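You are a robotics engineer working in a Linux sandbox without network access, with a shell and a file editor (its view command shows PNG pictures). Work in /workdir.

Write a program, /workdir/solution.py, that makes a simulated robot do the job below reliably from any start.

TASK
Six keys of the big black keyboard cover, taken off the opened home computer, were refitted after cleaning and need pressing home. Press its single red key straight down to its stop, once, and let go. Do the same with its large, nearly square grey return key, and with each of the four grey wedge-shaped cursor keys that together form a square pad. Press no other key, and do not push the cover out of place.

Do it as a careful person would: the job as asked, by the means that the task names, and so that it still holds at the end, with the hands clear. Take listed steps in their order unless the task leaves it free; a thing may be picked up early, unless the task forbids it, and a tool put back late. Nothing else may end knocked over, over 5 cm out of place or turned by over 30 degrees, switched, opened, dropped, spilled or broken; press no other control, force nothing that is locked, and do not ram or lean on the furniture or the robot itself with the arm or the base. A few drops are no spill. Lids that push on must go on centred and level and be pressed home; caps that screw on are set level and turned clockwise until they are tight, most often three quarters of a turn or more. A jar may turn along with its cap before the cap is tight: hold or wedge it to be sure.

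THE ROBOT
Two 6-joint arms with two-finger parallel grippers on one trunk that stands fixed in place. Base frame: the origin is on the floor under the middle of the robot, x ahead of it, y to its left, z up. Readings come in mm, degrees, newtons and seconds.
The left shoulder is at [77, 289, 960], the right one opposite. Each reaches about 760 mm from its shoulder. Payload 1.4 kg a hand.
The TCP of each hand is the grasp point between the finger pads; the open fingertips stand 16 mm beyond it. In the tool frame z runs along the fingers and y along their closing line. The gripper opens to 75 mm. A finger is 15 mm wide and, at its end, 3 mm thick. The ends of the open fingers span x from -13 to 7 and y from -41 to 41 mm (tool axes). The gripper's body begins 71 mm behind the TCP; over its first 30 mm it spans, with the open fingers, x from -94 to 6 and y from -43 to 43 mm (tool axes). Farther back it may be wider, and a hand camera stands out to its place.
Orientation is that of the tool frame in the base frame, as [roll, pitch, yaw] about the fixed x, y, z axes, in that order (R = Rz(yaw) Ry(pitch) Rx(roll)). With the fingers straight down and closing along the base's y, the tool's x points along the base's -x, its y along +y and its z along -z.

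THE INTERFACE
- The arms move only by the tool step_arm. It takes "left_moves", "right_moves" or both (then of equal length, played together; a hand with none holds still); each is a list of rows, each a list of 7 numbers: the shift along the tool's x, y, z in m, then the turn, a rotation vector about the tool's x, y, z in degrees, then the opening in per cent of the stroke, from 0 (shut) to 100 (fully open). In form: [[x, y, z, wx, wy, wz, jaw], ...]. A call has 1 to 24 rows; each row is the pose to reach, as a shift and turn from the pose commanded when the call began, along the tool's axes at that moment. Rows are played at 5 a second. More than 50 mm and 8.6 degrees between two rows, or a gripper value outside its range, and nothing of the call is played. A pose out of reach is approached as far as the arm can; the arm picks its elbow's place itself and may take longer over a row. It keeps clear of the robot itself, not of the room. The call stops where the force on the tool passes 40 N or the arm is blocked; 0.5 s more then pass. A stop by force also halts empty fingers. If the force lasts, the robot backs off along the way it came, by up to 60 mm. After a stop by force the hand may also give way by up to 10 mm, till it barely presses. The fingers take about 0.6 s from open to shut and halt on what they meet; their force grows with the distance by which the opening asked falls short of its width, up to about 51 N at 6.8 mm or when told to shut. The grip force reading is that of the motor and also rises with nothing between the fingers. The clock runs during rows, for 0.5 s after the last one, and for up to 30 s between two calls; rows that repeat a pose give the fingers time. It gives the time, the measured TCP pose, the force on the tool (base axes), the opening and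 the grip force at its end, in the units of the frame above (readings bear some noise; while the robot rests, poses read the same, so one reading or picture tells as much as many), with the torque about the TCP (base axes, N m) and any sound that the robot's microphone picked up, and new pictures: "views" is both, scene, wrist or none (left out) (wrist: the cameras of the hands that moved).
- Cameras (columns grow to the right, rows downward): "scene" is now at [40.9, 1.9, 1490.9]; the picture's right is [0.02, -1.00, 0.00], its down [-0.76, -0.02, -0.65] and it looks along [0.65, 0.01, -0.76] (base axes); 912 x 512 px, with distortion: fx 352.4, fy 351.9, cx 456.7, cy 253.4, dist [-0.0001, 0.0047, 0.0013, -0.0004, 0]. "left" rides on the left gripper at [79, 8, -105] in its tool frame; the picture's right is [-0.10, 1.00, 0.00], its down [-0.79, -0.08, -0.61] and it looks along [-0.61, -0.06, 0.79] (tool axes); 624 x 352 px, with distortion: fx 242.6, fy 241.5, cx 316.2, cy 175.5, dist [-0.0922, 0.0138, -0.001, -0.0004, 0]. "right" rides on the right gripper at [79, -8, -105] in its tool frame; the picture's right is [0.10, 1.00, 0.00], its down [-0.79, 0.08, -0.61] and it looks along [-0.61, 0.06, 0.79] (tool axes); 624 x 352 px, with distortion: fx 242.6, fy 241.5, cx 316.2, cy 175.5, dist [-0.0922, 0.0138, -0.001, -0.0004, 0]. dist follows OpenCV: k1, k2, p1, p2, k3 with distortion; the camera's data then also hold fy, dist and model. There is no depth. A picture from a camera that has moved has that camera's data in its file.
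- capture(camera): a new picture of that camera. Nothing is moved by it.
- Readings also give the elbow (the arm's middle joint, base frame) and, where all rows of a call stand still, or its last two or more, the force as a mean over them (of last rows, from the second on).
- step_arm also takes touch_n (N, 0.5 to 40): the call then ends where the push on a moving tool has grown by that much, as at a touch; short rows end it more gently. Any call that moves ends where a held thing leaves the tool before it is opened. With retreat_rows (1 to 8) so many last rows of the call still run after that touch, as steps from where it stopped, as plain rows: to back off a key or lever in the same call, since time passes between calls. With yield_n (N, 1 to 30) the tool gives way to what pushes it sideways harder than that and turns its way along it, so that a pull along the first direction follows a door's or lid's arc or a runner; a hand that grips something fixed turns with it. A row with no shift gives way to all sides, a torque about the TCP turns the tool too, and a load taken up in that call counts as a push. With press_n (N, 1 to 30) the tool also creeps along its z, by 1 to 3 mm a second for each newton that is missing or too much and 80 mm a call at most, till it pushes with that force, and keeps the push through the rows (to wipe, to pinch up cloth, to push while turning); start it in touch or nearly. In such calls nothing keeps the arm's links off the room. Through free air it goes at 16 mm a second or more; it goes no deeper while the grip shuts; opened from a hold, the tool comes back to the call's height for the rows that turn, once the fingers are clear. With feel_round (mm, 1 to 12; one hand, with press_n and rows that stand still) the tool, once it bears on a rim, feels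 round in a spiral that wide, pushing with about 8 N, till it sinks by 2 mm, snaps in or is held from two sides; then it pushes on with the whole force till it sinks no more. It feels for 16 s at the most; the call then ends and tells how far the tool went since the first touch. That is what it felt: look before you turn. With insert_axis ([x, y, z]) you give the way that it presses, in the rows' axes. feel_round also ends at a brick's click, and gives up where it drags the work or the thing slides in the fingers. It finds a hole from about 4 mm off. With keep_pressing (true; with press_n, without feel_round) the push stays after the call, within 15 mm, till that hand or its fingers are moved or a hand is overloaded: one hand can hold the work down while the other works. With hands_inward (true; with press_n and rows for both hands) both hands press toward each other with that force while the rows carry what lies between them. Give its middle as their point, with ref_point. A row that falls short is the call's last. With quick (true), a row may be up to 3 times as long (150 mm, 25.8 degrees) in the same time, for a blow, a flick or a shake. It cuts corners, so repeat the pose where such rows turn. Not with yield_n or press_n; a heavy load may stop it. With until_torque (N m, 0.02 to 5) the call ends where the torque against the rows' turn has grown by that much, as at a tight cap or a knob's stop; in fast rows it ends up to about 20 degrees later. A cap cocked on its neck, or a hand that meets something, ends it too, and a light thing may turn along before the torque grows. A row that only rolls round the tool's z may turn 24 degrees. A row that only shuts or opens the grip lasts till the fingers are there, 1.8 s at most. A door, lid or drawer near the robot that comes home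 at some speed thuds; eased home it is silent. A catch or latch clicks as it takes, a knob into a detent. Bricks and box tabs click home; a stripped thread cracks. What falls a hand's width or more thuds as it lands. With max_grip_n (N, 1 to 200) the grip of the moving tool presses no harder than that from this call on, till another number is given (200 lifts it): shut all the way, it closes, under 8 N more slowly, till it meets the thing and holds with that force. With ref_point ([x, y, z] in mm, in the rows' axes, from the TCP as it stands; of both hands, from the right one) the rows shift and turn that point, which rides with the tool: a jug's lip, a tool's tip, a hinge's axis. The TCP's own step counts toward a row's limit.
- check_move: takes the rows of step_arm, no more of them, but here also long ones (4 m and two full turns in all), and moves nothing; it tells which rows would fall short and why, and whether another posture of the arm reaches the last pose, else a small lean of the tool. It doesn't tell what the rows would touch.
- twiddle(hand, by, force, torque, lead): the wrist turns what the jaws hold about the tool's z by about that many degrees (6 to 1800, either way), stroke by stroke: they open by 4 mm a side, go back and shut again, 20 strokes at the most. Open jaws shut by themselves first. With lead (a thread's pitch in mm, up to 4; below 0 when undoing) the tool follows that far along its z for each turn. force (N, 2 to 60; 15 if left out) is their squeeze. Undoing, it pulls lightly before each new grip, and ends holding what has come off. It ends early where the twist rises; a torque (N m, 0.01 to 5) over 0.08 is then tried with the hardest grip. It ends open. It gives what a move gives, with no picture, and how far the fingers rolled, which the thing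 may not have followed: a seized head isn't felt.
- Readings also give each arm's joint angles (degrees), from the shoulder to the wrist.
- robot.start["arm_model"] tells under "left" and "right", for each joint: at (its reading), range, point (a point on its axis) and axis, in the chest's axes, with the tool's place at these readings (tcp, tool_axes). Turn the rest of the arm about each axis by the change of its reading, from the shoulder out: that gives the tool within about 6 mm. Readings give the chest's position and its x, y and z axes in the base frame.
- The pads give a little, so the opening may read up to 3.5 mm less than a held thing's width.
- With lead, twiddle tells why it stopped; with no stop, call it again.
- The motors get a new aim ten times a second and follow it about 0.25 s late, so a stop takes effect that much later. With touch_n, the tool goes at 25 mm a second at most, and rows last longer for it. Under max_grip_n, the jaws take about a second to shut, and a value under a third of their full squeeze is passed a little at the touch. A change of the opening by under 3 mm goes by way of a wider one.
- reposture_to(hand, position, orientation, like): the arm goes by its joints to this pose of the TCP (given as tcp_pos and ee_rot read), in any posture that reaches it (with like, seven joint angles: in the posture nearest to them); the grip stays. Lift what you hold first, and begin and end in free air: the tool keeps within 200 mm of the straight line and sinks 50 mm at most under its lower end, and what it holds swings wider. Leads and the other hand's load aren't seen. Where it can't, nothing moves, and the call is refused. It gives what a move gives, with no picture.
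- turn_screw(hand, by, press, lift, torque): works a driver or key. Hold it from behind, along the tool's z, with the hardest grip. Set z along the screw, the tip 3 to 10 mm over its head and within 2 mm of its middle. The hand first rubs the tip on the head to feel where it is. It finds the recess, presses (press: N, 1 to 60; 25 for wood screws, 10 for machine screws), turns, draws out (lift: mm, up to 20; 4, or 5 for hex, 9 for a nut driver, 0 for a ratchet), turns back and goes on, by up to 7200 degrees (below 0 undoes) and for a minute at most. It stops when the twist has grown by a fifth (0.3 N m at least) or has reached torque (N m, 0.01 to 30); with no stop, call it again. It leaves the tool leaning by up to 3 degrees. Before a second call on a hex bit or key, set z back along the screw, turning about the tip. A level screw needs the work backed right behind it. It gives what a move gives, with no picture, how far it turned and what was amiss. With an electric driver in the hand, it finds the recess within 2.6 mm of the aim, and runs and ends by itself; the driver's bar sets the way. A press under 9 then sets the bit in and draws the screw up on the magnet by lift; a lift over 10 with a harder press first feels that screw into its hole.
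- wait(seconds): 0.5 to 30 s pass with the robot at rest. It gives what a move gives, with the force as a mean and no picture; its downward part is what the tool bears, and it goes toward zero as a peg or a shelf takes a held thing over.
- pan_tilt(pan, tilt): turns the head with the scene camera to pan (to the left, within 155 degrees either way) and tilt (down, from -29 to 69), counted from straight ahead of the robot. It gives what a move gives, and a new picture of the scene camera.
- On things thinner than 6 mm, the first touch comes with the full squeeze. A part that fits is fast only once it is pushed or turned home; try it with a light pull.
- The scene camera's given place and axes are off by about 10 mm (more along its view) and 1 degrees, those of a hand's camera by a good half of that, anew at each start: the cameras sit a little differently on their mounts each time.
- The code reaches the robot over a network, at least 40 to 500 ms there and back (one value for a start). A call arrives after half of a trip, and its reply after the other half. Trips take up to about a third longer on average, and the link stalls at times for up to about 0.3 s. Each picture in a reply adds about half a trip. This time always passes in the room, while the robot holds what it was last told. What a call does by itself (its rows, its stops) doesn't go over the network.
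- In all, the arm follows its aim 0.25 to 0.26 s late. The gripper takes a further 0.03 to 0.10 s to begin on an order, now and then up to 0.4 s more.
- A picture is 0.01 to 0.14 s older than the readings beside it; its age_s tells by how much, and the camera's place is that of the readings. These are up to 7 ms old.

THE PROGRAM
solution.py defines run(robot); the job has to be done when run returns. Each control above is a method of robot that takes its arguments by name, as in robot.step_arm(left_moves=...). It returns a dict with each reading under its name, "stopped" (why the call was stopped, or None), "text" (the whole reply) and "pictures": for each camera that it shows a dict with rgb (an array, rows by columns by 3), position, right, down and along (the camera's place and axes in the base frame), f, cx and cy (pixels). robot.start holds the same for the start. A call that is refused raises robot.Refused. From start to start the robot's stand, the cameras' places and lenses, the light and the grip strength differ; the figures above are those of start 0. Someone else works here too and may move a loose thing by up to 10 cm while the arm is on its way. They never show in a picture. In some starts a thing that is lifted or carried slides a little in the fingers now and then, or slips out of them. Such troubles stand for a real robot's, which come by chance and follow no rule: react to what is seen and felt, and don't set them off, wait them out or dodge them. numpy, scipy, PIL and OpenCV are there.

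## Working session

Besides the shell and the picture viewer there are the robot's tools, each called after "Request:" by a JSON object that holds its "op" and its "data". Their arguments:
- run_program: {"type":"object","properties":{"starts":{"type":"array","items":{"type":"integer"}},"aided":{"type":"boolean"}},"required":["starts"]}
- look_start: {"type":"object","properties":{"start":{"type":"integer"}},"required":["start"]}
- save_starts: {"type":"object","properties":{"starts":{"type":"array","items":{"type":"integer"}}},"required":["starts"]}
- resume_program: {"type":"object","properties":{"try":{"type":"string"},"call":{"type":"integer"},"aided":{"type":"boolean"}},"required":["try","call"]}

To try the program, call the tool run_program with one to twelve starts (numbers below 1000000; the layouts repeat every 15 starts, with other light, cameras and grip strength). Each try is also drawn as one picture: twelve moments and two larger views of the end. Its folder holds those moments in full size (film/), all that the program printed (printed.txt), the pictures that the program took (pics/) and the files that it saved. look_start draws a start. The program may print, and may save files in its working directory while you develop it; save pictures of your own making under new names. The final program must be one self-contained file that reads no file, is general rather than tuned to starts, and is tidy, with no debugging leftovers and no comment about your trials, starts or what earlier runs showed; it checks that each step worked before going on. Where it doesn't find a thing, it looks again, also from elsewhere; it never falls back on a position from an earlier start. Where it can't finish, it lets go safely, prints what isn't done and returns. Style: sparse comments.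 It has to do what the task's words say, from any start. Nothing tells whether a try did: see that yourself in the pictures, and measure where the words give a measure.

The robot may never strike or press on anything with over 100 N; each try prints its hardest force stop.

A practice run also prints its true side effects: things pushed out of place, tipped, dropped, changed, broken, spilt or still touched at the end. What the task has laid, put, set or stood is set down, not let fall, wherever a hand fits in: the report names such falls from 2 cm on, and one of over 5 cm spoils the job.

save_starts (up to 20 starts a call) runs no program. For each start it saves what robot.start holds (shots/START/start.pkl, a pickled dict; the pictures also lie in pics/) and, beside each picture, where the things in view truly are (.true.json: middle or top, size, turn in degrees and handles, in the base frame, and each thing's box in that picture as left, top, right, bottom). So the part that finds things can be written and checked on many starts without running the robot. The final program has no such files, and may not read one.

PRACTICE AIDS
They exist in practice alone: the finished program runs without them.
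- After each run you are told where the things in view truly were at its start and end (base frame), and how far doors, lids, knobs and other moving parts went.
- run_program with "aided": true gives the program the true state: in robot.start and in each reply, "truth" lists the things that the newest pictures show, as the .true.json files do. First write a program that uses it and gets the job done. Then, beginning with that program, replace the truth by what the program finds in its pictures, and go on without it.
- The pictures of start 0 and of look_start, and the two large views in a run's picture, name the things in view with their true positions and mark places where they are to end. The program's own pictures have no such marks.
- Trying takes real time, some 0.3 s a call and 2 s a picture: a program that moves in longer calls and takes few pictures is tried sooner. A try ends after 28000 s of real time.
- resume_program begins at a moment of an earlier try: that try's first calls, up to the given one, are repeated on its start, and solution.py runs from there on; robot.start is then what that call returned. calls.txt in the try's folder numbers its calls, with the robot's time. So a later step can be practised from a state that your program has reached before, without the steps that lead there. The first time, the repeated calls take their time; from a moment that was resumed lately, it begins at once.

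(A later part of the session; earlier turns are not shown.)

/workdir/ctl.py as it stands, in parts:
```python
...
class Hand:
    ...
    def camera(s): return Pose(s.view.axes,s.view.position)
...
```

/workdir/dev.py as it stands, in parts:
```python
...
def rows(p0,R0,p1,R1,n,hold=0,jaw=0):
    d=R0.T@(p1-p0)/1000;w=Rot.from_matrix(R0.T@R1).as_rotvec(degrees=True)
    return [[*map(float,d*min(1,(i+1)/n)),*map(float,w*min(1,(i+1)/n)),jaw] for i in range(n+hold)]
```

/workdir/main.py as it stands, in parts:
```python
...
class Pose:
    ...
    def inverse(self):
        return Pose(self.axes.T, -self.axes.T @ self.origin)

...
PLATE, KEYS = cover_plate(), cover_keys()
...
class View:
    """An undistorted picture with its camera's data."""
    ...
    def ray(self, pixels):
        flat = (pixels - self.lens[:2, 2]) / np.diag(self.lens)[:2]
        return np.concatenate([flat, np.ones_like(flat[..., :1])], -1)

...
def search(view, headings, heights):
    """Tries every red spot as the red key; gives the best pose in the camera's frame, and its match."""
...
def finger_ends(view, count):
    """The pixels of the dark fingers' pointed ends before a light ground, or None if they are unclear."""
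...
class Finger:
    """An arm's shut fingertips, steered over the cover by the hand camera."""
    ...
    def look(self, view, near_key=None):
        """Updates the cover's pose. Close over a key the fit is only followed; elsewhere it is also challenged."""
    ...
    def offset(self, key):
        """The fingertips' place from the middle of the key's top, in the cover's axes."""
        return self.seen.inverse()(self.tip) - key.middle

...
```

```bash
cd /workdir && cmp solution.py main.py && wc -l solution.py && cat solution.py
```

```text
600 solution.py
"""Presses the keyboard cover's red key, return key and four cursor keys to their stops, once each.

A drawn model of the cover is fitted to the pictures: first to the head camera's, then to those
of the hand camera, which steers the shut fingertips onto each key and sees the key sink.
"""
import cv2
import numpy as np
from scipy.optimize import least_squares
from scipy.spatial.transform import Rotation

# The cover's frame, in mm: u along the key rows, v to the back, w out of the keys.
# Its origin is over the middle of the cursor pad, level with the tops of the main keys.
SLOPE = np.radians(11.1)
TRAVEL = 3.5
PITCH = 19.07
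CASE = -8.8
PAD = np.array([0.1, -0.7, -4.35])
OUT = np.array([0.0, 0.0, 1.0])

JOB = ("red", "return", "cursor up", "cursor right", "cursor down", "cursor left")
GOOD_MATCH, SURE_MATCH = 0.58, 0.8
SEEN_DOWN = 2.0  # mm
PUSH = 2.2  # N
LOADED_LAG = 16  # mm; joint friction alone holds the tool less far above its command

STIFFNESS = np.array([80, 80, 80, 80, 20, 20, 20])  # N m per radian
SHOULDER = np.eye(7)[1]
STEERING = [1, 4, 5]  # shoulder and wrist: the other joints' friction would swallow small steps

HEAD_POSES = ((0, 52), (25, 55), (-25, 55), (0, 40), (0, 65))
VIEWPOINTS = ((-100, 0, 110), (-170, -30, 150), (-40, -30, 150))
PARKED = (-30, 5, 0, 90, 85, 90, -30)
RAISED_POSTURES = ((15, 0, 0, 100, -10, 90, 0), (35, 0, 0, 100, -10, 90, 0), (-10, 0, 0, 100, 10, 90, 0),
                   (15, 0, 0, 100, -35, 90, 0), (15, 0, 0, 100, -10, 90, 60), (15, 0, 0, 100, -10, 90, -60))
FINGER_OUTLINE = np.array([[-7, -5], [7, -5], [40, 35], [100, 110], [170, 130], [170, 300],
                           [-170, 300], [-170, 130], [-100, 110], [-40, 35]])


class Trouble(Exception):
    pass


def turn(vector):
    return Rotation.from_rotvec(vector).as_matrix()


def unit(vector):
    return vector / np.linalg.norm(vector)


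def angle(a, b):
    return np.degrees(np.arccos(np.clip(a @ b, -1, 1)))


class Pose:
    """A rigid transform."""

    def __init__(self, axes, origin):
        self.axes, self.origin = axes, np.asarray(origin, float)

    def __call__(self, points):
        return points @ self.axes.T + self.origin

    def __matmul__(self, other):
        return Pose(self.axes @ other.axes, self(other.origin))

    def inverse(self):
        return Pose(self.axes.T, -self.axes.T @ self.origin)

    def shifted(self, shift):
        return Pose(self.axes, self.origin + shift)


# ---------------------------------------------------------------- the cover's model

class Key:
    """A key's top, foot and marks as polygons, with their shades in the red channel."""

    def __init__(self, middle, top, foot, shades, marks):
        self.middle, self.top, self.foot, self.shades, self.marks = middle, top, foot, shades, marks
        self.at_rest = self.faces(0)

    def faces(self, depth):
        top = self.top - depth * OUT
        showing = np.clip((top[0, 2] - CASE) / (self.top[0, 2] - self.foot[0, 2]), 0, 1)
        foot = top + (self.foot - self.top) * showing
        sides = [(np.array([top[i - 1], top[i], foot[i], foot[i - 1]]), self.shades[1]) for i in range(4)]
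        return sides + [(top, self.shades[0])] + [(mark - depth * OUT, shade) for mark, shade in self.marks]


def rectangle(u, v, wide, deep, w):
    corners = np.array([[-1, -1, 0], [1, -1, 0], [1, 1, 0], [-1, 1, 0]])
    return corners * [wide / 2, deep / 2, 0] + [u, v, w]


def block_key(u, v, wide, deep=13.6, shades=(110, 70), label=(10, 2.6, 140)):
    marks = [(rectangle(u, v + 1, label[0], label[1], 0), label[2])] if label else []
    return Key(np.array([u, v, 0.0]), rectangle(u, v, wide, deep, 0),
               rectangle(u, v, wide + 3.5, deep + 3.5, -8.3), shades, marks)


def wedge_key(quarter):
    def place(points):
        return np.c_[points, np.zeros(len(points))] @ turn([0, 0, quarter * np.pi / 2]) + PAD

    near, far, narrow, broad = (11.3, 28.6, 6.6, 26.4) if quarter % 2 else (9.8, 30.8, 8.0, 22.8)
    top = place([[-narrow, near], [narrow, near], [broad, far], [-broad, far]])
    arrow = [(place([[-5, 18], [5, 18], [0, 25]]), 240), (place([[-2, 20], [2, 20], [0, 23]]), 148)]
    return Key(place([[0, 21]])[0], top, top + (CASE - PAD[2]) * OUT, (148, 0), arrow)


def cover_plate():
    faces = [(rectangle(u, 5, 50, 146, CASE), 75) for u in range(-330, 21, 50)]
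    faces += [(rectangle(-69.6 - 49.5 * i, 0.2, 49.5, 132.8, CASE), 60) for i in range(6)]
    corner = np.array([[28.9, 33.6], [31.9, 30.6]])
    well = np.vstack([corner, corner[::-1] * [1, -1], -corner, corner[::-1] * [-1, 1]]) + PAD[:2]
    ring = np.arange(12) * np.pi / 6
    dome = np.c_[7 * np.cos(ring), 7 * np.sin(ring), np.full(12, -2)] + PAD
    return faces + [(np.c_[well, np.full(8, CASE)], 42), (dome, 96)]


def cover_keys():
    keys = {"red": block_key(-53.8, 56.5, 23.3, shades=(190, 135), label=(10, 2.6, 220)),
            "return": block_key(-62.8, -8, 27.2, 32.6, label=(16, 2.6, 140))}
    for quarter, name in enumerate(("up", "right", "down", "left")):
        keys["cursor " + name] = wedge_key(quarter)
    grey = [(-53.8, 20.6, 23.4), (-87.3, -36.6, 37.6), (-58.7, -55.8, 18.4), (-82.5, -55.8, 18.4),
            (-258.8, -55.8, 18.5), (-282.7, -55.8, 18.5), (-316, 20.6, 32.5), (-325.4, 1.5, 28),
            (-325.4, -17.6, 28), (-320.7, -36.6, 37.5)]
    grey += [(-82.4 - 28.6 * i, 56.5, 23.3) for i in range(3)]
    grey += [(-320.2 + 30.5 * i, 56.5, 25) for i in range(5)]
    dark = [(-56.3, -36.6)]
    for u, v, count in ((-287.7, 20.6, 12), (-299.3, 1.5, 12), (-299.3, -17.6, 12), (-289.7, -36.6, 10)):
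        dark += [(u + PITCH * i, v) for i in range(count)]
    others = [block_key(*key) for key in grey] + [block_key(-171, -55.8, 147, label=None)]
    others += [block_key(u, v, 13.9, shades=(76, 54), label=(3, 4, 104)) for u, v in dark]
    keys.update(enumerate(others))
    return keys


PLATE, KEYS = cover_plate(), cover_keys()


def render(project, shape, eye, sunk_key=None, depth=0):
    """Draws the cover as seen from eye, far things first."""
    fine = 3
    faces = list(PLATE)
    for key in sorted(KEYS.values(), key=lambda key: -np.linalg.norm(key.middle - eye)):
        faces += key.faces(depth) if key is sunk_key else key.at_rest
    pixels = (project(np.vstack([points for points, _ in faces])) + 0.5) * fine - 0.5
    polygons = np.split(np.round(pixels * 16), np.cumsum([len(points) for points, _ in faces]))
    image = np.zeros((shape[0] * fine, shape[1] * fine), np.uint8)
    for polygon, (_, shade) in zip(polygons, faces):
        if np.abs(polygon).max() < 1e5:
            cv2.fillConvexPoly(image, polygon.astype(np.int32), float(shade), cv2.LINE_8, 4)
    return cv2.resize(image, shape[::-1], interpolation=cv2.INTER_AREA).astype(np.float32)


# ---------------------------------------------------------------- seeing

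class View:
    """An undistorted picture with its camera's data."""

    def __init__(self, picture):
        self.lens = np.array([[picture["f"], 0, picture["cx"]],
                              [0, picture.get("fy", picture["f"]), picture["cy"]], [0, 0, 1]])
        rgb = np.ascontiguousarray(picture["rgb"], np.uint8)
        maps = cv2.initUndistortRectifyMap(self.lens, np.array(picture.get("dist", [0] * 5), float), None,
                                           self.lens, rgb.shape[1::-1], cv2.CV_32FC1)
        self.rgb = cv2.remap(rgb, *maps, cv2.INTER_CUBIC, borderMode=cv2.BORDER_REPLICATE).astype(np.float32)
        self.red = self.rgb[..., 0].copy()
        axes = np.array([picture["right"], picture["down"], picture["along"]]).T
        self.camera = Pose(Rotation.from_matrix(axes).as_matrix(), picture["position"])
        self.free = np.ones(self.red.shape, bool)
        self.rays = self.ray(np.dstack(np.indices(self.red.shape)[::-1]))

    def ray(self, pixels):
        flat = (pixels - self.lens[:2, 2]) / np.diag(self.lens)[:2]
        return np.concatenate([flat, np.ones_like(flat[..., :1])], -1)

    def pixel(self, points):
        seen = points @ self.lens.T
        return seen[..., :2] / np.maximum(seen[..., 2:], 1)

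    def region(self, polygon):
        return cv2.fillPoly(np.zeros(self.red.shape, np.uint8), [np.int32(polygon)], 1) > 0

    def key_region(self, pose, key):
        corners = self.pixel(pose(np.vstack([key.top, key.foot, key.top - TRAVEL * OUT])))
        return grow(self.region(cv2.convexHull(np.int32(corners))), 2)


def blur(image, sigma):
    return cv2.GaussianBlur(image, (0, 0), sigma)


def grow(mask, by):
    return cv2.dilate(mask.astype(np.uint8), np.ones((2 * by + 1, 2 * by + 1), np.uint8)) > 0


def crop(mask):
    left, top, wide, high = cv2.boundingRect(mask.astype(np.uint8))
    return np.s_[top:top + high, left:left + wide], np.array([left, top])


def pattern(image, mask, sigma):
    """The picture's detail at one scale, free of brightness and contrast."""
    mask = mask.astype(np.float32)

    def mean(values, size):
        return blur(values * mask, size) / (blur(mask, size) + 1e-4)

    detail = mean(image, sigma)
    detail -= mean(detail, 3 * sigma + 2)
    return detail / np.sqrt(mean(detail ** 2, 3 * sigma + 4) + 25)


def likeness(a, b):
    a, b = a - a.mean(), b - b.mean()
    return float(a @ b / (np.linalg.norm(a) * np.linalg.norm(b) + 1e-9))


def align(view, pose, sigmas, skipped_key=None):
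    """Refines the cover's pose in the camera's frame; also gives the match, up to 1."""
    for sigma in sigmas:
        facing = view.rays @ pose.axes[:, 2]
        points = view.rays * ((pose.origin @ pose.axes[:, 2] - 3) / np.minimum(facing, -1e-3))[..., None]
        u, v, _ = np.moveaxis(pose.inverse()(points), -1, 0)
        mask = (facing < -0.25) & (points[..., 2] > 30) & (u > -342) & (u < 38) & (abs(v - 2) < 66) & view.free
        if skipped_key:
            mask &= ~view.key_region(pose, skipped_key)
        if mask.sum() < 1500:
            return pose, 0.0
        box, corner = crop(mask)
        mask = mask[box]
        points = points[box][mask]
        drawn = render(lambda x: view.pixel(pose(x)) - corner, mask.shape, pose.inverse().origin)
        drawn, seen = pattern(drawn, mask, np.hypot(sigma, 0.6)), pattern(view.red[box], mask, sigma)

        down, right = np.gradient((drawn + seen) / 2)
        slope = np.c_[right[mask], down[mask]] * np.diag(view.lens)[:2]
        slope = np.c_[slope, -(slope * points[:, :2]).sum(1) / points[:, 2]] / points[:, 2:]
        centre = points.mean(0)
        jacobian = np.c_[np.cross(points - centre, slope), slope]
        weighted = jacobian / (1 + blur((drawn - seen) ** 2 * mask, 2 * sigma)[mask, None] / 0.3)
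        step = np.linalg.solve(weighted.T @ jacobian + 1e-6 * np.eye(6), weighted.T @ (drawn - seen)[mask])
        spin = turn(step[:3])
        pose = Pose(spin, centre - spin @ centre + step[3:]) @ pose
    return pose, likeness(drawn[mask], seen[mask])


def best(fits):
    return max(fits, key=lambda fit: fit[1])


def best_along_rows(view, pose):
    """Evenly spaced keys also fit whole keys apart; the true place matches best."""
    return best(align(view, pose.shifted(keys * PITCH * pose.axes[:, 0]), (2, 1.5, 1, 1)) for keys in range(-3, 4))


def red_spots(view):
    red, green, blue = np.moveaxis(blur(view.rgb, 0.8), -1, 0)
    mask = (red > 1.35 * green + 8) & (red > 1.3 * blue + 8) & (green < 1.5 * blue + 10) & view.free
    _, _, stats, centres = cv2.connectedComponentsWithStats(mask.astype(np.uint8))
    return [(centre, area) for centre, area in zip(centres[1:], stats[1:, cv2.CC_STAT_AREA]) if area >= 8]


def search(view, headings, heights):
    """Tries every red spot as the red key; gives the best pose in the camera's frame, and its match."""
    cell, shape, slack = 2.5, (54, 152), 4
    to_cover = np.array([[cell, 0, -341], [0, cell, -64], [0, 0, 1]])
    plan = render(lambda x: (x[:, :2] - to_cover[:2, 2]) / cell, shape, 1e4 * OUT)
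    plan = pattern(plan, np.ones(shape), 1.2)[slack:-slack, slack:-slack]
    focal, free = view.lens[0, 0], view.free.astype(np.float32)
    flags, guesses = cv2.WARP_INVERSE_MAP | cv2.INTER_LINEAR, []
    for centre, area in red_spots(view):
        ray = view.ray(centre)
        for height in heights:
            depth = (height - view.camera.origin[2]) / min((view.camera.axes @ ray)[2], -1e-3)
            if not (depth > 50 and 60 < area * (depth / focal) ** 2 < 1500):
                continue
            smooth = blur(view.red, max(0.3, focal / depth))
            for heading in headings:
                axes = view.camera.axes.T @ turn([0, 0, heading]) @ turn([SLOPE, 0, 0])
                origin = ray * depth - axes @ (KEYS["red"].middle - 2 * OUT)
                warp = view.lens @ np.c_[axes[:, :2], origin] @ to_cover
                flat, mask = (cv2.warpPerspective(image, warp, shape[::-1], flags=flags) for image in (smooth, free))
                mask = mask > 0.99
                if mask.mean() > 0.15:
                    scores = cv2.matchTemplate(pattern(flat, mask, 1) * mask, plan, cv2.TM_CCORR)
                    _, score, _, at = cv2.minMaxLoc(scores)
                    shift = axes[:, :2] @ (np.array(at) - slack) * cell
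                    guesses.append((score / np.sqrt(mask.sum()), depth, Pose(axes, origin + shift)))
    fits = [align(view, pose, np.geomspace(np.clip(2.5 * focal / depth, 1.5, 4), 1, 12))
            for _, depth, pose in sorted(guesses, key=lambda guess: -guess[0])[:4]]
    return best(fits + [(None, 0.0)])


def key_depth(view, pose, key):
    """How far the key is seen to be down, in mm."""
    on_key = view.key_region(pose, key) & view.free
    if on_key.sum() < 100:
        raise Trouble("the key is out of sight")
    around = grow(on_key, 15) & view.free
    box, corner = crop(around)
    on_key, around = on_key[box], around[box]
    seen = pattern(view.red[box], around, 1)

    def match(depth):
        drawn = render(lambda x: view.pixel(pose(x)) - corner, seen.shape, pose.inverse().origin, key, depth)
        return likeness(pattern(drawn, around, 1.2)[on_key], seen[on_key])

    return max(np.arange(-2, 6.1, 0.25), key=match)


def finger_ends(view, count):
    """The pixels of the dark fingers' pointed ends before a light ground, or None if they are unclear."""
    zoom = 4
    left, top = int(view.lens[0, 2]) - 115, int(view.lens[1, 2]) - 65
    window = view.rgb[top:top + 110, left:left + 230].mean(2)
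    window = cv2.resize(window, None, fx=zoom, fy=zoom, interpolation=cv2.INTER_CUBIC)
    light, dark = np.median(window[:20 * zoom]), np.percentile(window, 2)
    if light < 1.8 * dark + 10:
        return None
    _, labels, stats, _ = cv2.connectedComponentsWithStats((window < (light + dark) / 2).astype(np.uint8))
    ends = []
    for label in np.unique(labels[-1]):
        if label and stats[label, cv2.CC_STAT_HEIGHT] > 15 * zoom:
            rows, columns = np.nonzero(labels == label)
            first = rows.min()
            if first == 0 or np.ptp(columns[rows < first + 8 * zoom]) > 14 * zoom:
                return None
            ends.append([columns[rows < first + 3 * zoom].mean() + 0.5, first])
    return np.array(ends) / zoom - 0.5 + [left, top] if len(ends) == count else None


def find_cover(robot):
    """The cover's pose in the base frame, from the head camera."""
    for pan, tilt in HEAD_POSES:
        view = View(robot.pan_tilt(pan=pan, tilt=tilt)["pictures"]["scene"])
        pose, match = search(view, np.radians(np.arange(0, 360, 6)), np.arange(720, 900, 40))
        if match > GOOD_MATCH:
            return view.camera @ pose
    raise Trouble("the keyboard cover was not found")


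# ---------------------------------------------------------------- moving

class Arm:
    """One arm: its kinematics and the joint angles that it was last sent to."""

    def __init__(self, robot, side):
        self.robot, self.side = robot, side
        self.model = {name: np.array(value, float) for name, value in robot.start["arm_model"][side].items()
                      if name in ("at", "point", "axis", "tcp", "tool_axes")}
        self.chest = np.array(robot.start["chest position"], float)
        self.tip = 16 * OUT
        self.reply = robot.start
        self.command = np.array(self.reply[side + "_joint angles"], float)

    def reading(self):
        axes = Rotation.from_euler("xyz", self.reply[self.side + "_ee_rot"], degrees=True).as_matrix()
        return Pose(axes, self.reply[self.side + "_tcp_pos"])

    def tool_at(self, joints):
        model, pose = self.model, Pose(np.eye(3), self.chest)
        for axis, point, change in zip(model["axis"], model["point"], np.radians(joints - model["at"])):
            if axis.any():
                spin = turn(unit(axis) * change)
                pose = pose @ Pose(spin, point - spin @ point)
        return pose @ Pose(Rotation.from_matrix(model["tool_axes"].T).as_matrix(), model["tcp"])

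    def tip_at(self, joints):
        return self.tool_at(joints)(self.tip)

    def levers(self, joints):
        """The fingertips' way for one degree of each joint."""
        steps = np.diag([0.5, 0.5, 0, 0.5, 0.5, 0.5, 0.5])
        return np.array([self.tip_at(joints + step) - self.tip_at(joints - step) for step in steps])

    def steered(self, joints, shift):
        """The joint angles that shift the fingertips by so much."""
        goal, joints = self.tip_at(joints) + shift, joints.copy()
        for _ in range(2):
            joints[STEERING] += np.linalg.solve(self.levers(joints)[STEERING].T, goal - self.tip_at(joints))
        return joints

    def loaded(self, joints, force):
        """The command with which the soft joints, held at these angles, exert a force."""
        torques = np.degrees(self.levers(joints) @ force) / 1000
        return joints + np.degrees(torques / STIFFNESS)

    def joints_for(self, cover, point):
        """Puts the fingertips at a point of the cover, as upright as a bent elbow allows.

        The hand camera goes on the side of the main keys, where the fingers don't hide them.
        """
        def error(free):
            tool = self.tool_at(np.insert(free, 2, 0))
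            return np.r_[tool(self.tip) - cover(point), 3 * (tool.axes[:, 2] + cover.axes[:, 2]),
                         tool.axes[:, 0] + cover.axes[:, 0]]

        limits = [-140, -80, 34, -80, 10, -105], [165, 110, 165, 72, 170, 105]
        fit = min((least_squares(error, [30, 60, 50, 50, 90, roll], bounds=limits) for roll in (-90, 90)),
                  key=lambda fit: fit.cost)
        if np.linalg.norm(fit.fun[:3]) > 3:
            raise Trouble("the keys are out of reach")
        return np.insert(fit.x, 2, 0)

    def awkwardness(self, cover):
        try:
            tools = [self.tool_at(self.joints_for(cover, KEYS[name].middle)) for name in JOB]
        except Trouble:
            return np.inf
        return max(angle(-tool.axes[:, 2], cover.axes[:, 2]) + 0.3 * angle(-tool.axes[:, 0], cover.axes[:, 0])
                   for tool in tools)

    def accept(self, reply, command):
        self.reply = reply
        self.command = np.array(reply[self.side + "_joint angles"] if reply["stopped"] else command, float)
        if reply["stopped"]:
            raise Trouble(f"the {self.side} arm was stopped ({reply['stopped']})")

    def take_posture(self, joints):
        pose = self.tool_at(np.array(joints, float))
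        orientation = Rotation.from_matrix(pose.axes).as_euler("xyz", degrees=True)
        self.accept(self.robot.reposture_to(hand=self.side, position=pose.origin.tolist(),
                                            orientation=orientation.tolist(), like=list(map(float, joints))), joints)

    def move(self, *goals, pace=12.0, jaw=0, picture=True):
        """Goes through these joint angles, at pace mm a row, and comes to rest."""
        def step(start, end):
            pose = self.tool_at(start).inverse() @ self.tool_at(end)
            return np.r_[pose.origin / 1000, Rotation.from_matrix(pose.axes).as_rotvec(degrees=True)]

        path = [self.command]
        for goal in goals:
            way = step(path[-1], goal)
            count = max(1000 * np.linalg.norm(way[:3]) / pace, np.linalg.norm(way[3:]) / 4, 1)
            path += list(np.linspace(path[-1], goal, min(int(np.ceil(count)), 22 // len(goals)) + 1)[1:])
        rows = [step(self.command, joints).tolist() + [jaw] for joints in path[1:] + 2 * path[-1:]]
        self.accept(self.robot.step_arm(**{self.side + "_moves": rows}, views="wrist" if picture else "none"), path[-1])
        return View(self.reply["pictures"][self.side]) if picture else None

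    def park(self):
        if self.tool_at(self.command).origin[2] < 930:
            self.move(self.command - 12 * SHOULDER, picture=False)
        if not np.array_equal(self.command, PARKED):
            self.take_posture(PARKED)


class Finger:
    """An arm's shut fingertips, steered over the cover by the hand camera."""

    def __init__(self, arm):
        self.arm = arm
        self.end_pixel = self.tip = None
        self.view = self.cover = self.seen = None

    def calibrate(self):
        """Finds the fingertips in the camera's frame; the gap of the open fingers gives their distance."""
        arm = self.arm
        for joints in RAISED_POSTURES:
            try:
                arm.take_posture(joints)
            except arm.robot.Refused:
                continue
            apart = finger_ends(arm.move(arm.command, jaw=100), 2)
            gap = arm.reply[arm.side + "_gripper_width"] + 3.5
            view = arm.move(arm.command)
            shut = finger_ends(view, 1)
            if apart is None or shut is None or np.linalg.norm(apart.mean(0) - shut[0]) > 3:
                continue
            depth = gap / np.linalg.norm(np.subtract(*view.ray(apart)))
            if 120 < depth < 160:
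                mount = arm.reading().inverse() @ view.camera
                arm.tip = mount(view.ray(shut[0]) * depth) - [5.5, 0, 0]
                self.end_pixel, self.tip = shut[0], mount.inverse()(arm.tip)
                return
        raise Trouble("the fingertips could not be made out")

    def look(self, view, near_key=None):
        """Updates the cover's pose. Close over a key the fit is only followed; elsewhere it is also challenged."""
        view.free = ~view.region(FINGER_OUTLINE + self.end_pixel)
        expected = view.camera.inverse() @ self.cover
        fit = align(view, expected, (4, 3, 3, 2, 2, 1.5, 1, 1, 1), near_key)
        if fit[1] < (GOOD_MATCH if near_key else SURE_MATCH):
            headings = np.arctan2(self.cover.axes[1, 0], self.cover.axes[0, 0]) + np.radians(np.arange(-30, 31, 5))
            heights = self.cover(KEYS["red"].middle)[2] + np.arange(-40, 41, 10)
            fit = best([fit, align(view, expected, np.geomspace(10, 1, 14)), search(view, headings, heights)])
        if not near_key:
            fit = best_along_rows(view, fit[0])
        if fit[1] < GOOD_MATCH:
            raise Trouble("the hand camera does not see the keys")
        self.view, self.seen = view, fit[0]
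        self.cover = view.camera @ self.seen

    def offset(self, key):
        """The fingertips' place from the middle of the key's top, in the cover's axes."""
        return self.seen.inverse()(self.tip) - key.middle

    def depth(self, key):
        return key_depth(self.view, self.seen, key)

    def towards(self, key, offset):
        return self.arm.steered(self.arm.command, self.cover.axes @ (offset - self.offset(key)))

    def come_over(self, cover):
        arm = self.arm
        self.cover = cover
        arm.take_posture(arm.joints_for(cover, VIEWPOINTS[0] + 60 * OUT))
        for point in VIEWPOINTS:
            view = arm.move(arm.joints_for(cover, np.array(point)), pace=20)
            try:
                return self.look(view)
            except Trouble as trouble:
                failure = trouble
        raise failure

    def line_up(self, key):
        """Brings the tips close over the key's middle, from the front so that no joint turns back."""
        arm = self.arm
        for _ in range(4):
            on_key = arm.joints_for(self.cover, key.middle)
            self.look(arm.move(*(arm.steered(on_key, self.cover.axes @ way) for way in ([0, -14, 58], [0, -8, 34]))))
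            for goal in ([0, -2, 24], [0, 0, 14], [0, 0, 11]):
                if np.linalg.norm(self.offset(key)[:2]) > 18:
                    break
                self.look(arm.move(self.towards(key, goal), pace=5), key)
                aside, above = np.linalg.norm(self.offset(key)[:2]), self.offset(key)[2]
                if above < 17 and aside < (2 if goal[2] > 11 else 3) or above < 3 and aside < 5:
                    return
            self.lift(key)
        raise Trouble("the fingertips could not be lined up with the key")

    def push(self, key):
        """Pushes the key until it is seen down and goes no farther; tells whether it is."""
        arm, inward = self.arm, -self.cover.axes[:, 2]
        at_stop = self.towards(key, -TRAVEL * OUT)
        self.look(arm.move(at_stop, arm.loaded(at_stop, PUSH * inward), pace=4), key)
        for _ in range(5):
            height = self.offset(key)[2]
            self.look(arm.move(arm.loaded(arm.command, 0.6 * inward)), key)
            lag = (arm.tool_at(arm.command).origin - arm.reading().origin) @ inward
            if height - self.offset(key)[2] < 0.4 and lag > LOADED_LAG and self.depth(key) > SEEN_DOWN:
                return True
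        return False

    def lift(self, key):
        for _ in range(3):
            self.look(self.arm.move(self.arm.command - 6 * SHOULDER, pace=10))
            if self.offset(key)[2] > 15:
                return
        raise Trouble("the fingertips did not come clear of the key")

    def press(self, name, pressed):
        """Notes the key as tried before touching it, so that it is never pressed twice."""
        key = KEYS[name]
        self.line_up(key)
        pressed[name] = False
        pressed[name] = self.push(key)
        self.lift(key)
        if self.depth(key) > SEEN_DOWN:
            print(f"The {name} key was not seen to come back up.")


def park(robot, arms):
    """Takes the hands clear of the desk and out of the head camera's view."""
    for arm in arms:
        try:
            arm.park()
        except (Trouble, robot.Refused) as trouble:
            print(f"The {arm.side} arm could not be parked: {trouble}")


def run(robot):
    arms = [Arm(robot, side) for side in ("left", "right")]
    fingers = {arm: Finger(arm) for arm in arms}
    pressed = {}
    park(robot, arms)
    for _ in range(3):
        try:
            cover = find_cover(robot)
            finger = fingers[min(arms, key=lambda arm: arm.awkwardness(cover))]
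            if finger.tip is None:
                finger.calibrate()
            finger.come_over(cover)
            for name in JOB:
                if name not in pressed:
                    finger.press(name, pressed)
        except (Trouble, robot.Refused) as trouble:
            print(f"Trouble: {trouble}")
        park(robot, arms)
        if len(pressed) == len(JOB):
            break
    for name in JOB:
        if not pressed.get(name):
            print(f"Not done: the {name} key was not", "seen at its stop." if name in pressed else "pressed.")
    if all(pressed.get(name) for name in JOB):
        print("All six keys were pressed to their stops and let go.")
```

```bash
cd /workdir && ls && ls runs | tail -20 && ls runs/014_start102 && cat runs/014_start102/printed.txt && cat runs/014_start102/calls.txt | cut -c1-220
```

```text
__pycache__
a.txt
b.txt
ctl.py
dev.py
kb.pkl
kin.py
main.py
main_v1.py
main_v2.py
main_v3.py
par.pkl
pics
runs
see.py
sheet.py
shots
solution.py
start0
t1.py
t10.py
t11.py
t12.py
t13.py
t14.py
t15.py
t16.py
t17.py
t18.py
t19.py
t2.py
t20.py
t21.py
t22.py
t23.py
t3.py
t4.py
t5.py
t6.py
t7.py
t8.py
t9.py
v
views.pkl
vis.py
wrap.py
009_start1
009_start2
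010_start0
010_start1
010_start2
011_start0
011_start1
011_start2
012_start3
012_start4
012_start5
012_start6
012_start7
012_start8
013_start10
013_start11
013_start9
014_start102
014_start103
014_start104
calls.txt
film
film.png
pics
printed.txt
solution.py
All six keys were pressed to their stops and let go.
1 1.5 s reposture_to
2 2.8 s reposture_to
3 4.2 s pan_tilt
4 21.9 s reposture_to
5 23.1 s step_arm
6 24.8 s step_arm
7 26.8 s reposture_to
8 28.8 s step_arm
9 38.1 s step_arm
10 42.5 s step_arm
11 44.5 s step_arm
12 48.3 s step_arm
13 50.3 s step_arm
14 53.8 s step_arm
15 60.8 s step_arm
16 64.8 s step_arm
17 66.9 s step_arm
18 70.5 s step_arm
19 72.4 s step_arm
20 75.8 s step_arm
21 81.5 s step_arm
22 85.7 s step_arm
23 88.1 s step_arm
24 91.5 s step_arm
25 93.4 s step_arm
26 96.8 s step_arm
27 102.5 s step_arm
28 105.9 s step_arm
29 108.2 s step_arm
30 110.1 s step_arm
31 113.1 s step_arm
32 117.4 s step_arm
33 120.7 s step_arm
34 122.8 s step_arm
35 126.2 s step_arm
36 128.0 s step_arm
37 131.2 s step_arm
38 136.9 s step_arm
39 140.2 s step_arm
40 142.1 s step_arm
41 143.9 s step_arm
42 146.9 s step_arm
43 151.0 s step_arm
44 154.1 s step_arm
45 156.1 s step_arm
46 158.2 s step_arm
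47 161.3 s step_arm
48 163.0 s step_arm
49 164.9 s step_arm
50 166.7 s step_arm
51 169.8 s step_arm
52 174.1 s step_arm
53 177.5 s step_arm
54 179.5 s step_arm
55 181.5 s step_arm
56 184.6 s step_arm
57 186.4 s step_arm
58 189.6 s step_arm
59 199.1 s step_arm
60 200.6 s reposture_to
```

```bash
cd /workdir && ls runs/014_start102/pics | head -20 && cat runs/014_start102/pics/010_right.json; echo; cat runs/014_start102/pics/003_scene.json; ls runs/014_start102/pics | wc -l
```

```text
000_left.json
000_left.png
000_right.json
000_right.png
000_scene.json
000_scene.png
003_scene.json
003_scene.png
006_right.json
006_right.png
007_right.json
007_right.png
009_right.json
009_right.png
011_right.json
011_right.png
013_right.json
013_right.png
014_right.json
014_right.png

{"position": [38.3, -0.0, 1487.6], "right": [-0.0006, -1.0, 0.0], "down": [-0.7883, 0.0005, -0.6153], "along": [0.6153, -0.0004, -0.7883], "f": 365.9, "cx": 456.7, "cy": 253.4, "fy": 365.4, "dist": [-0.0001, 0.0047, 0.0013, -0.0004, 0], "model": "radial", "age_s": 0.085}114cat: runs/014_start102/pics/010_right.json: No such file or directory
```

View /workdir/runs/014_start102/film.png

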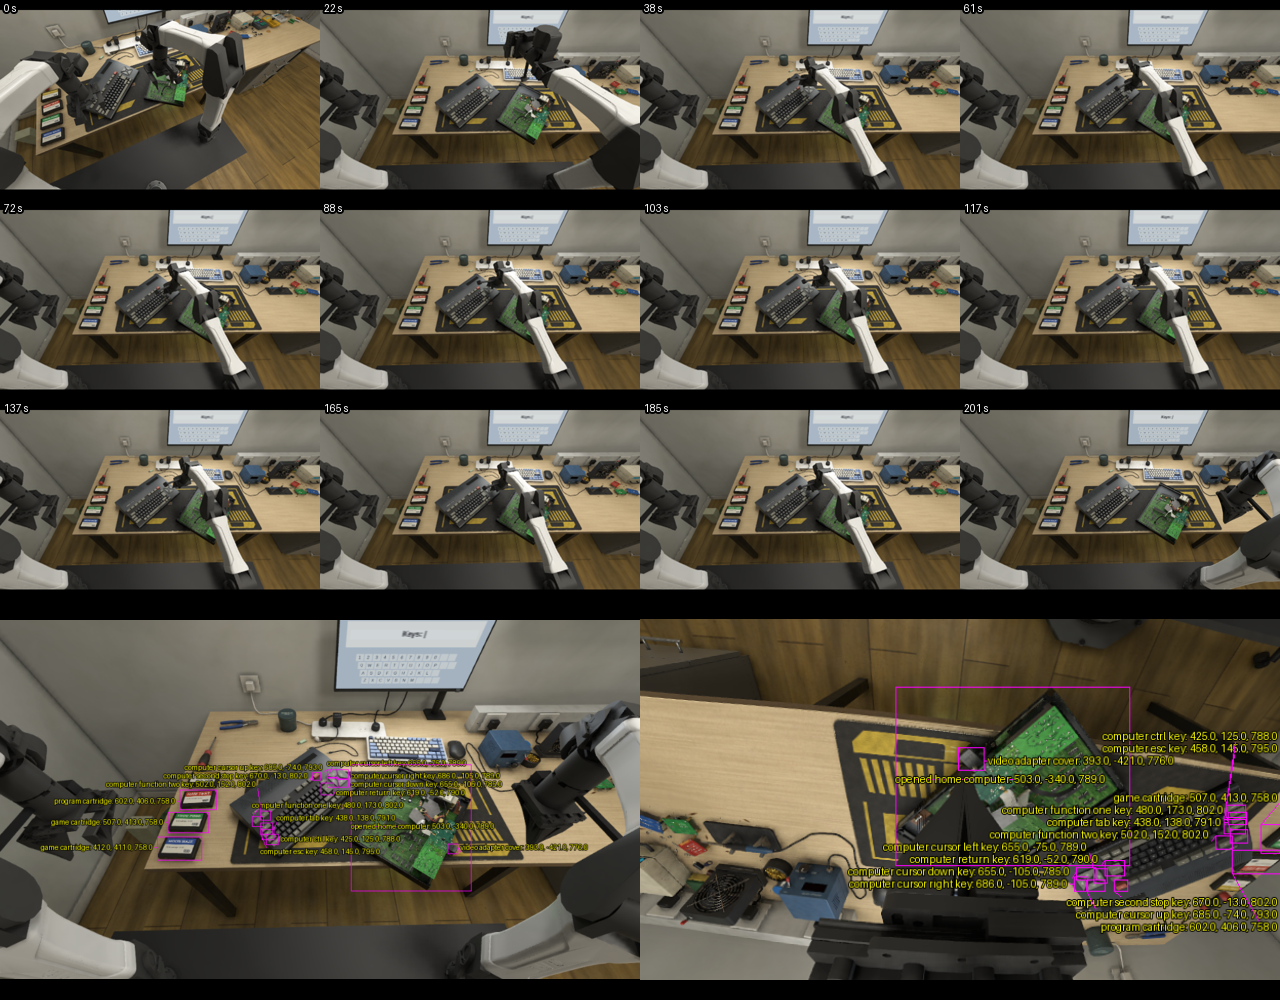

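```bash
cd /workdir && cat > audit.py <<'EOF'
import sys, glob, json, os, numpy as np, cv2
from multiprocessing import Pool
import main as M
def pic(p):
    d=json.load(open(p[:-4]+'.json')); d['rgb']=cv2.imread(p)[...,::-1].copy(); return d
def audit(run):
    out=[]
    files=sorted(f for f in glob.glob(run+'/pics/*.png') if not os.path.basename(f).startswith('000'))
    cover=None; f=M.Finger(None); apart=None; rows=[]
    for p in files:
        n=os.path.basename(p)[:-4]
        v=M.View(pic(p))
        if n.endswith('scene'):
            pose,m=M.search(v,np.radians(np.arange(0,360,6)),np.arange(720,900,40))
            out.append(f'{n} match {m:.2f}')
            if m>M.GOOD_MATCH: f.cover=v.camera@pose
            continue
        if f.tip is None:
            a=M.finger_ends(v,2)
            if a is not None: apart=a; continue
            s=M.finger_ends(v,1)
            if s is None or apart is None: out.append(f'{n} no ends'); continue
            depth=78.5/np.linalg.norm(np.subtract(*v.ray(apart)))
            f.end_pixel=s[0]
            t=v.ray(s[0])*depth
            xs=np.array([0.10,-0.79,-0.61]) if n.endswith('right') else np.array([-0.10,-0.79,-0.61])
            f.tip=t-5.5*xs
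            continue
        try:
            prev=f.cover
            near=None
            tipb=v.camera(f.tip); loc=f.cover.inverse()(tipb)
            name=min(M.JOB,key=lambda k:np.linalg.norm((loc-M.KEYS[k].middle)[:2]))
            if (loc-M.KEYS[name].middle)[2]<28: near=M.KEYS[name]
            f.look(v,near)
        except M.Trouble as t:
            out.append(f'{n} {t}'); continue
        name=min(M.JOB,key=lambda k:np.linalg.norm(f.offset(M.KEYS[k])[:2]))
        o=f.offset(M.KEYS[name])
        try: d=f.depth(M.KEYS[name])
        except M.Trouble: d=float('nan')
        rows.append((n,name,o,d))
        out.append(f'{n} {name:13s} off {o[0]:6.1f} {o[1]:6.1f} {o[2]:6.1f} depth {d:5.2f}')
    summ=[]
    for k in M.JOB:
        seq=[(r[1]==k and r[2][2]<1.5) for r in rows]
        n=sum(1 for i,s in enumerate(seq) if s and (i==0 or not seq[i-1]))
        rs=[r for r,s in zip(rows,seq) if s]
        ds=[r[3] for r in rs]
        hs=[r[2][2] for r in rs]
        rebound=max([b-a for a,b in zip(hs,hs[1:])]+[0])
        summ.append(f'{k}: touches {n} maxaside {max([np.linalg.norm(r[2][:2]) for r in rs]+[0]):.1f} depths {ds} rebound {rebound:.1f}')
    return run,out,summ
if __name__=='__main__':
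    verbose='-v' in sys.argv
    runs=[a for a in sys.argv[1:] if a!='-v']
    cv2.setNumThreads(1)
    with Pool(min(len(runs),os.cpu_count())) as P:
        for run,out,summ in P.imap(audit,runs):
            print(run)
            if verbose: print('\n'.join(out))
            print('  '+'\n  '.join(s.replace('np.float64','').replace('(','').replace(')','') for s in summ))
EOF
nproc; time OMP_NUM_THREADS=1 python3 audit.py -v runs/014_start102
```

```text
2
runs/014_start102
003_scene match 0.90
009_right return        off  -47.0   15.2   96.3 depth  0.25
011_right red           off   -1.7   -4.2   41.8 depth  0.75
013_right red           off    1.1   -3.6   13.6 depth  1.25
014_right red           off   -0.4   -0.2   14.8 depth  1.25
016_right red           off    0.8    1.8   -1.5 depth  3.00
017_right red           off    0.8    1.8   -1.5 depth  2.75
019_right red           off    2.2   11.2   31.4 depth  0.75
020_right return        off   -4.5   -3.7   41.1 depth  0.25
022_right return        off   -0.8   -0.8   22.7 depth  0.25
023_right return        off    1.0    0.6   13.1 depth  0.25
025_right return        off    1.8    0.8   -1.7 depth  3.25
026_right return        off    1.9    0.8   -1.7 depth  3.25
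028_right return        off    5.3   10.6   25.2 depth  0.25
029_right cursor up     off   -3.4   -7.6   39.2 depth  0.00
031_right cursor up     off    0.4   -1.0   24.7 depth  0.25
032_right cursor up     off    1.5   -0.4    9.8 depth  0.25
034_right cursor up     off    0.3    1.7   -2.1 depth  3.25
035_right cursor up     off    0.3    1.7   -2.1 depth  3.00
037_right cursor up     off    1.9    7.9   22.5 depth -0.25
038_right cursor right  off   -4.9   -8.4   31.1 depth  0.00
040_right cursor right  off    0.8   -0.1   30.4 depth  0.00
041_right cursor right  off    2.3    0.8   11.3 depth  0.25
043_right cursor right  off   -0.7   -3.4    3.9 depth  0.00
044_right cursor right  off    5.4   17.1   58.6 depth  0.00
045_right cursor right  off   -0.6   -6.0   38.6 depth  0.00
047_right cursor right  off    1.2   -1.2   24.4 depth  0.00
048_right cursor right  off    1.0    0.1   12.3 depth  0.25
049_right cursor right  off    1.1    2.2   -2.1 depth  3.25
051_right cursor right  off    1.1    2.2   -2.0 depth  3.25
052_right cursor right  off    4.0   11.3   28.1 depth  0.00
053_right cursor down   off    2.2   -6.2   42.4 depth  0.00
055_right cursor down   off   -1.9   -3.5   20.2 depth  0.25
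056_right cursor down   off    1.2    2.2   16.0 depth  0.25
057_right cursor down   off   -1.5   -2.7    4.7 depth  0.25
058_right cursor right  off  -16.5   -4.2   49.9 depth  0.25
060_right cursor down   off    0.5   -5.8   39.4 depth  0.00
061_right cursor down   off    0.6   -1.9   23.2 depth  0.00
062_right cursor down   off   -0.7   -2.1    6.1 depth  0.00
064_right cursor down   off   -0.2   -0.6    9.7 depth  0.00
065_right cursor down   off    1.1    1.6   -1.7 depth  3.25
066_right cursor down   off    1.1    1.6   -1.8 depth  3.00
067_right cursor down   off    0.9    1.3   -1.7 depth  3.00
069_right cursor down   off    0.9    1.3   -1.9 depth  2.75
070_right cursor down   off    3.0   10.6   27.7 depth  0.25
071_right cursor left   off    1.6   -5.4   44.9 depth  0.00
073_right cursor left   off   -1.6   -3.3   19.5 depth  0.00
074_right cursor left   off    1.8    1.9   15.7 depth  0.00
075_right cursor left   off    0.4    1.8   12.0 depth -0.25
076_right cursor left   off    0.4    1.0   -1.9 depth  2.75
078_right cursor left   off    0.4    1.0   -2.0 depth  2.75
079_right cursor left   off    2.1    9.1   22.1 depth  0.00
  red: touches 1 maxaside 2.0 depths [3.0, 2.75] rebound 0.0
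  return: touches 1 maxaside 2.0 depths [3.25, 3.25] rebound 0.0
  cursor up: touches 1 maxaside 1.7 depths [3.25, 3.0] rebound 0.0
  cursor right: touches 1 maxaside 2.5 depths [3.25, 3.25] rebound 0.0
  cursor down: touches 1 maxaside 1.9 depths [3.25, 3.0, 3.0, 2.75] rebound 0.1
  cursor left: touches 1 maxaside 1.1 depths [2.75, 2.75] rebound 0.0
real	1m14.346s
user	1m12.651s
sys	0m1.451s
```

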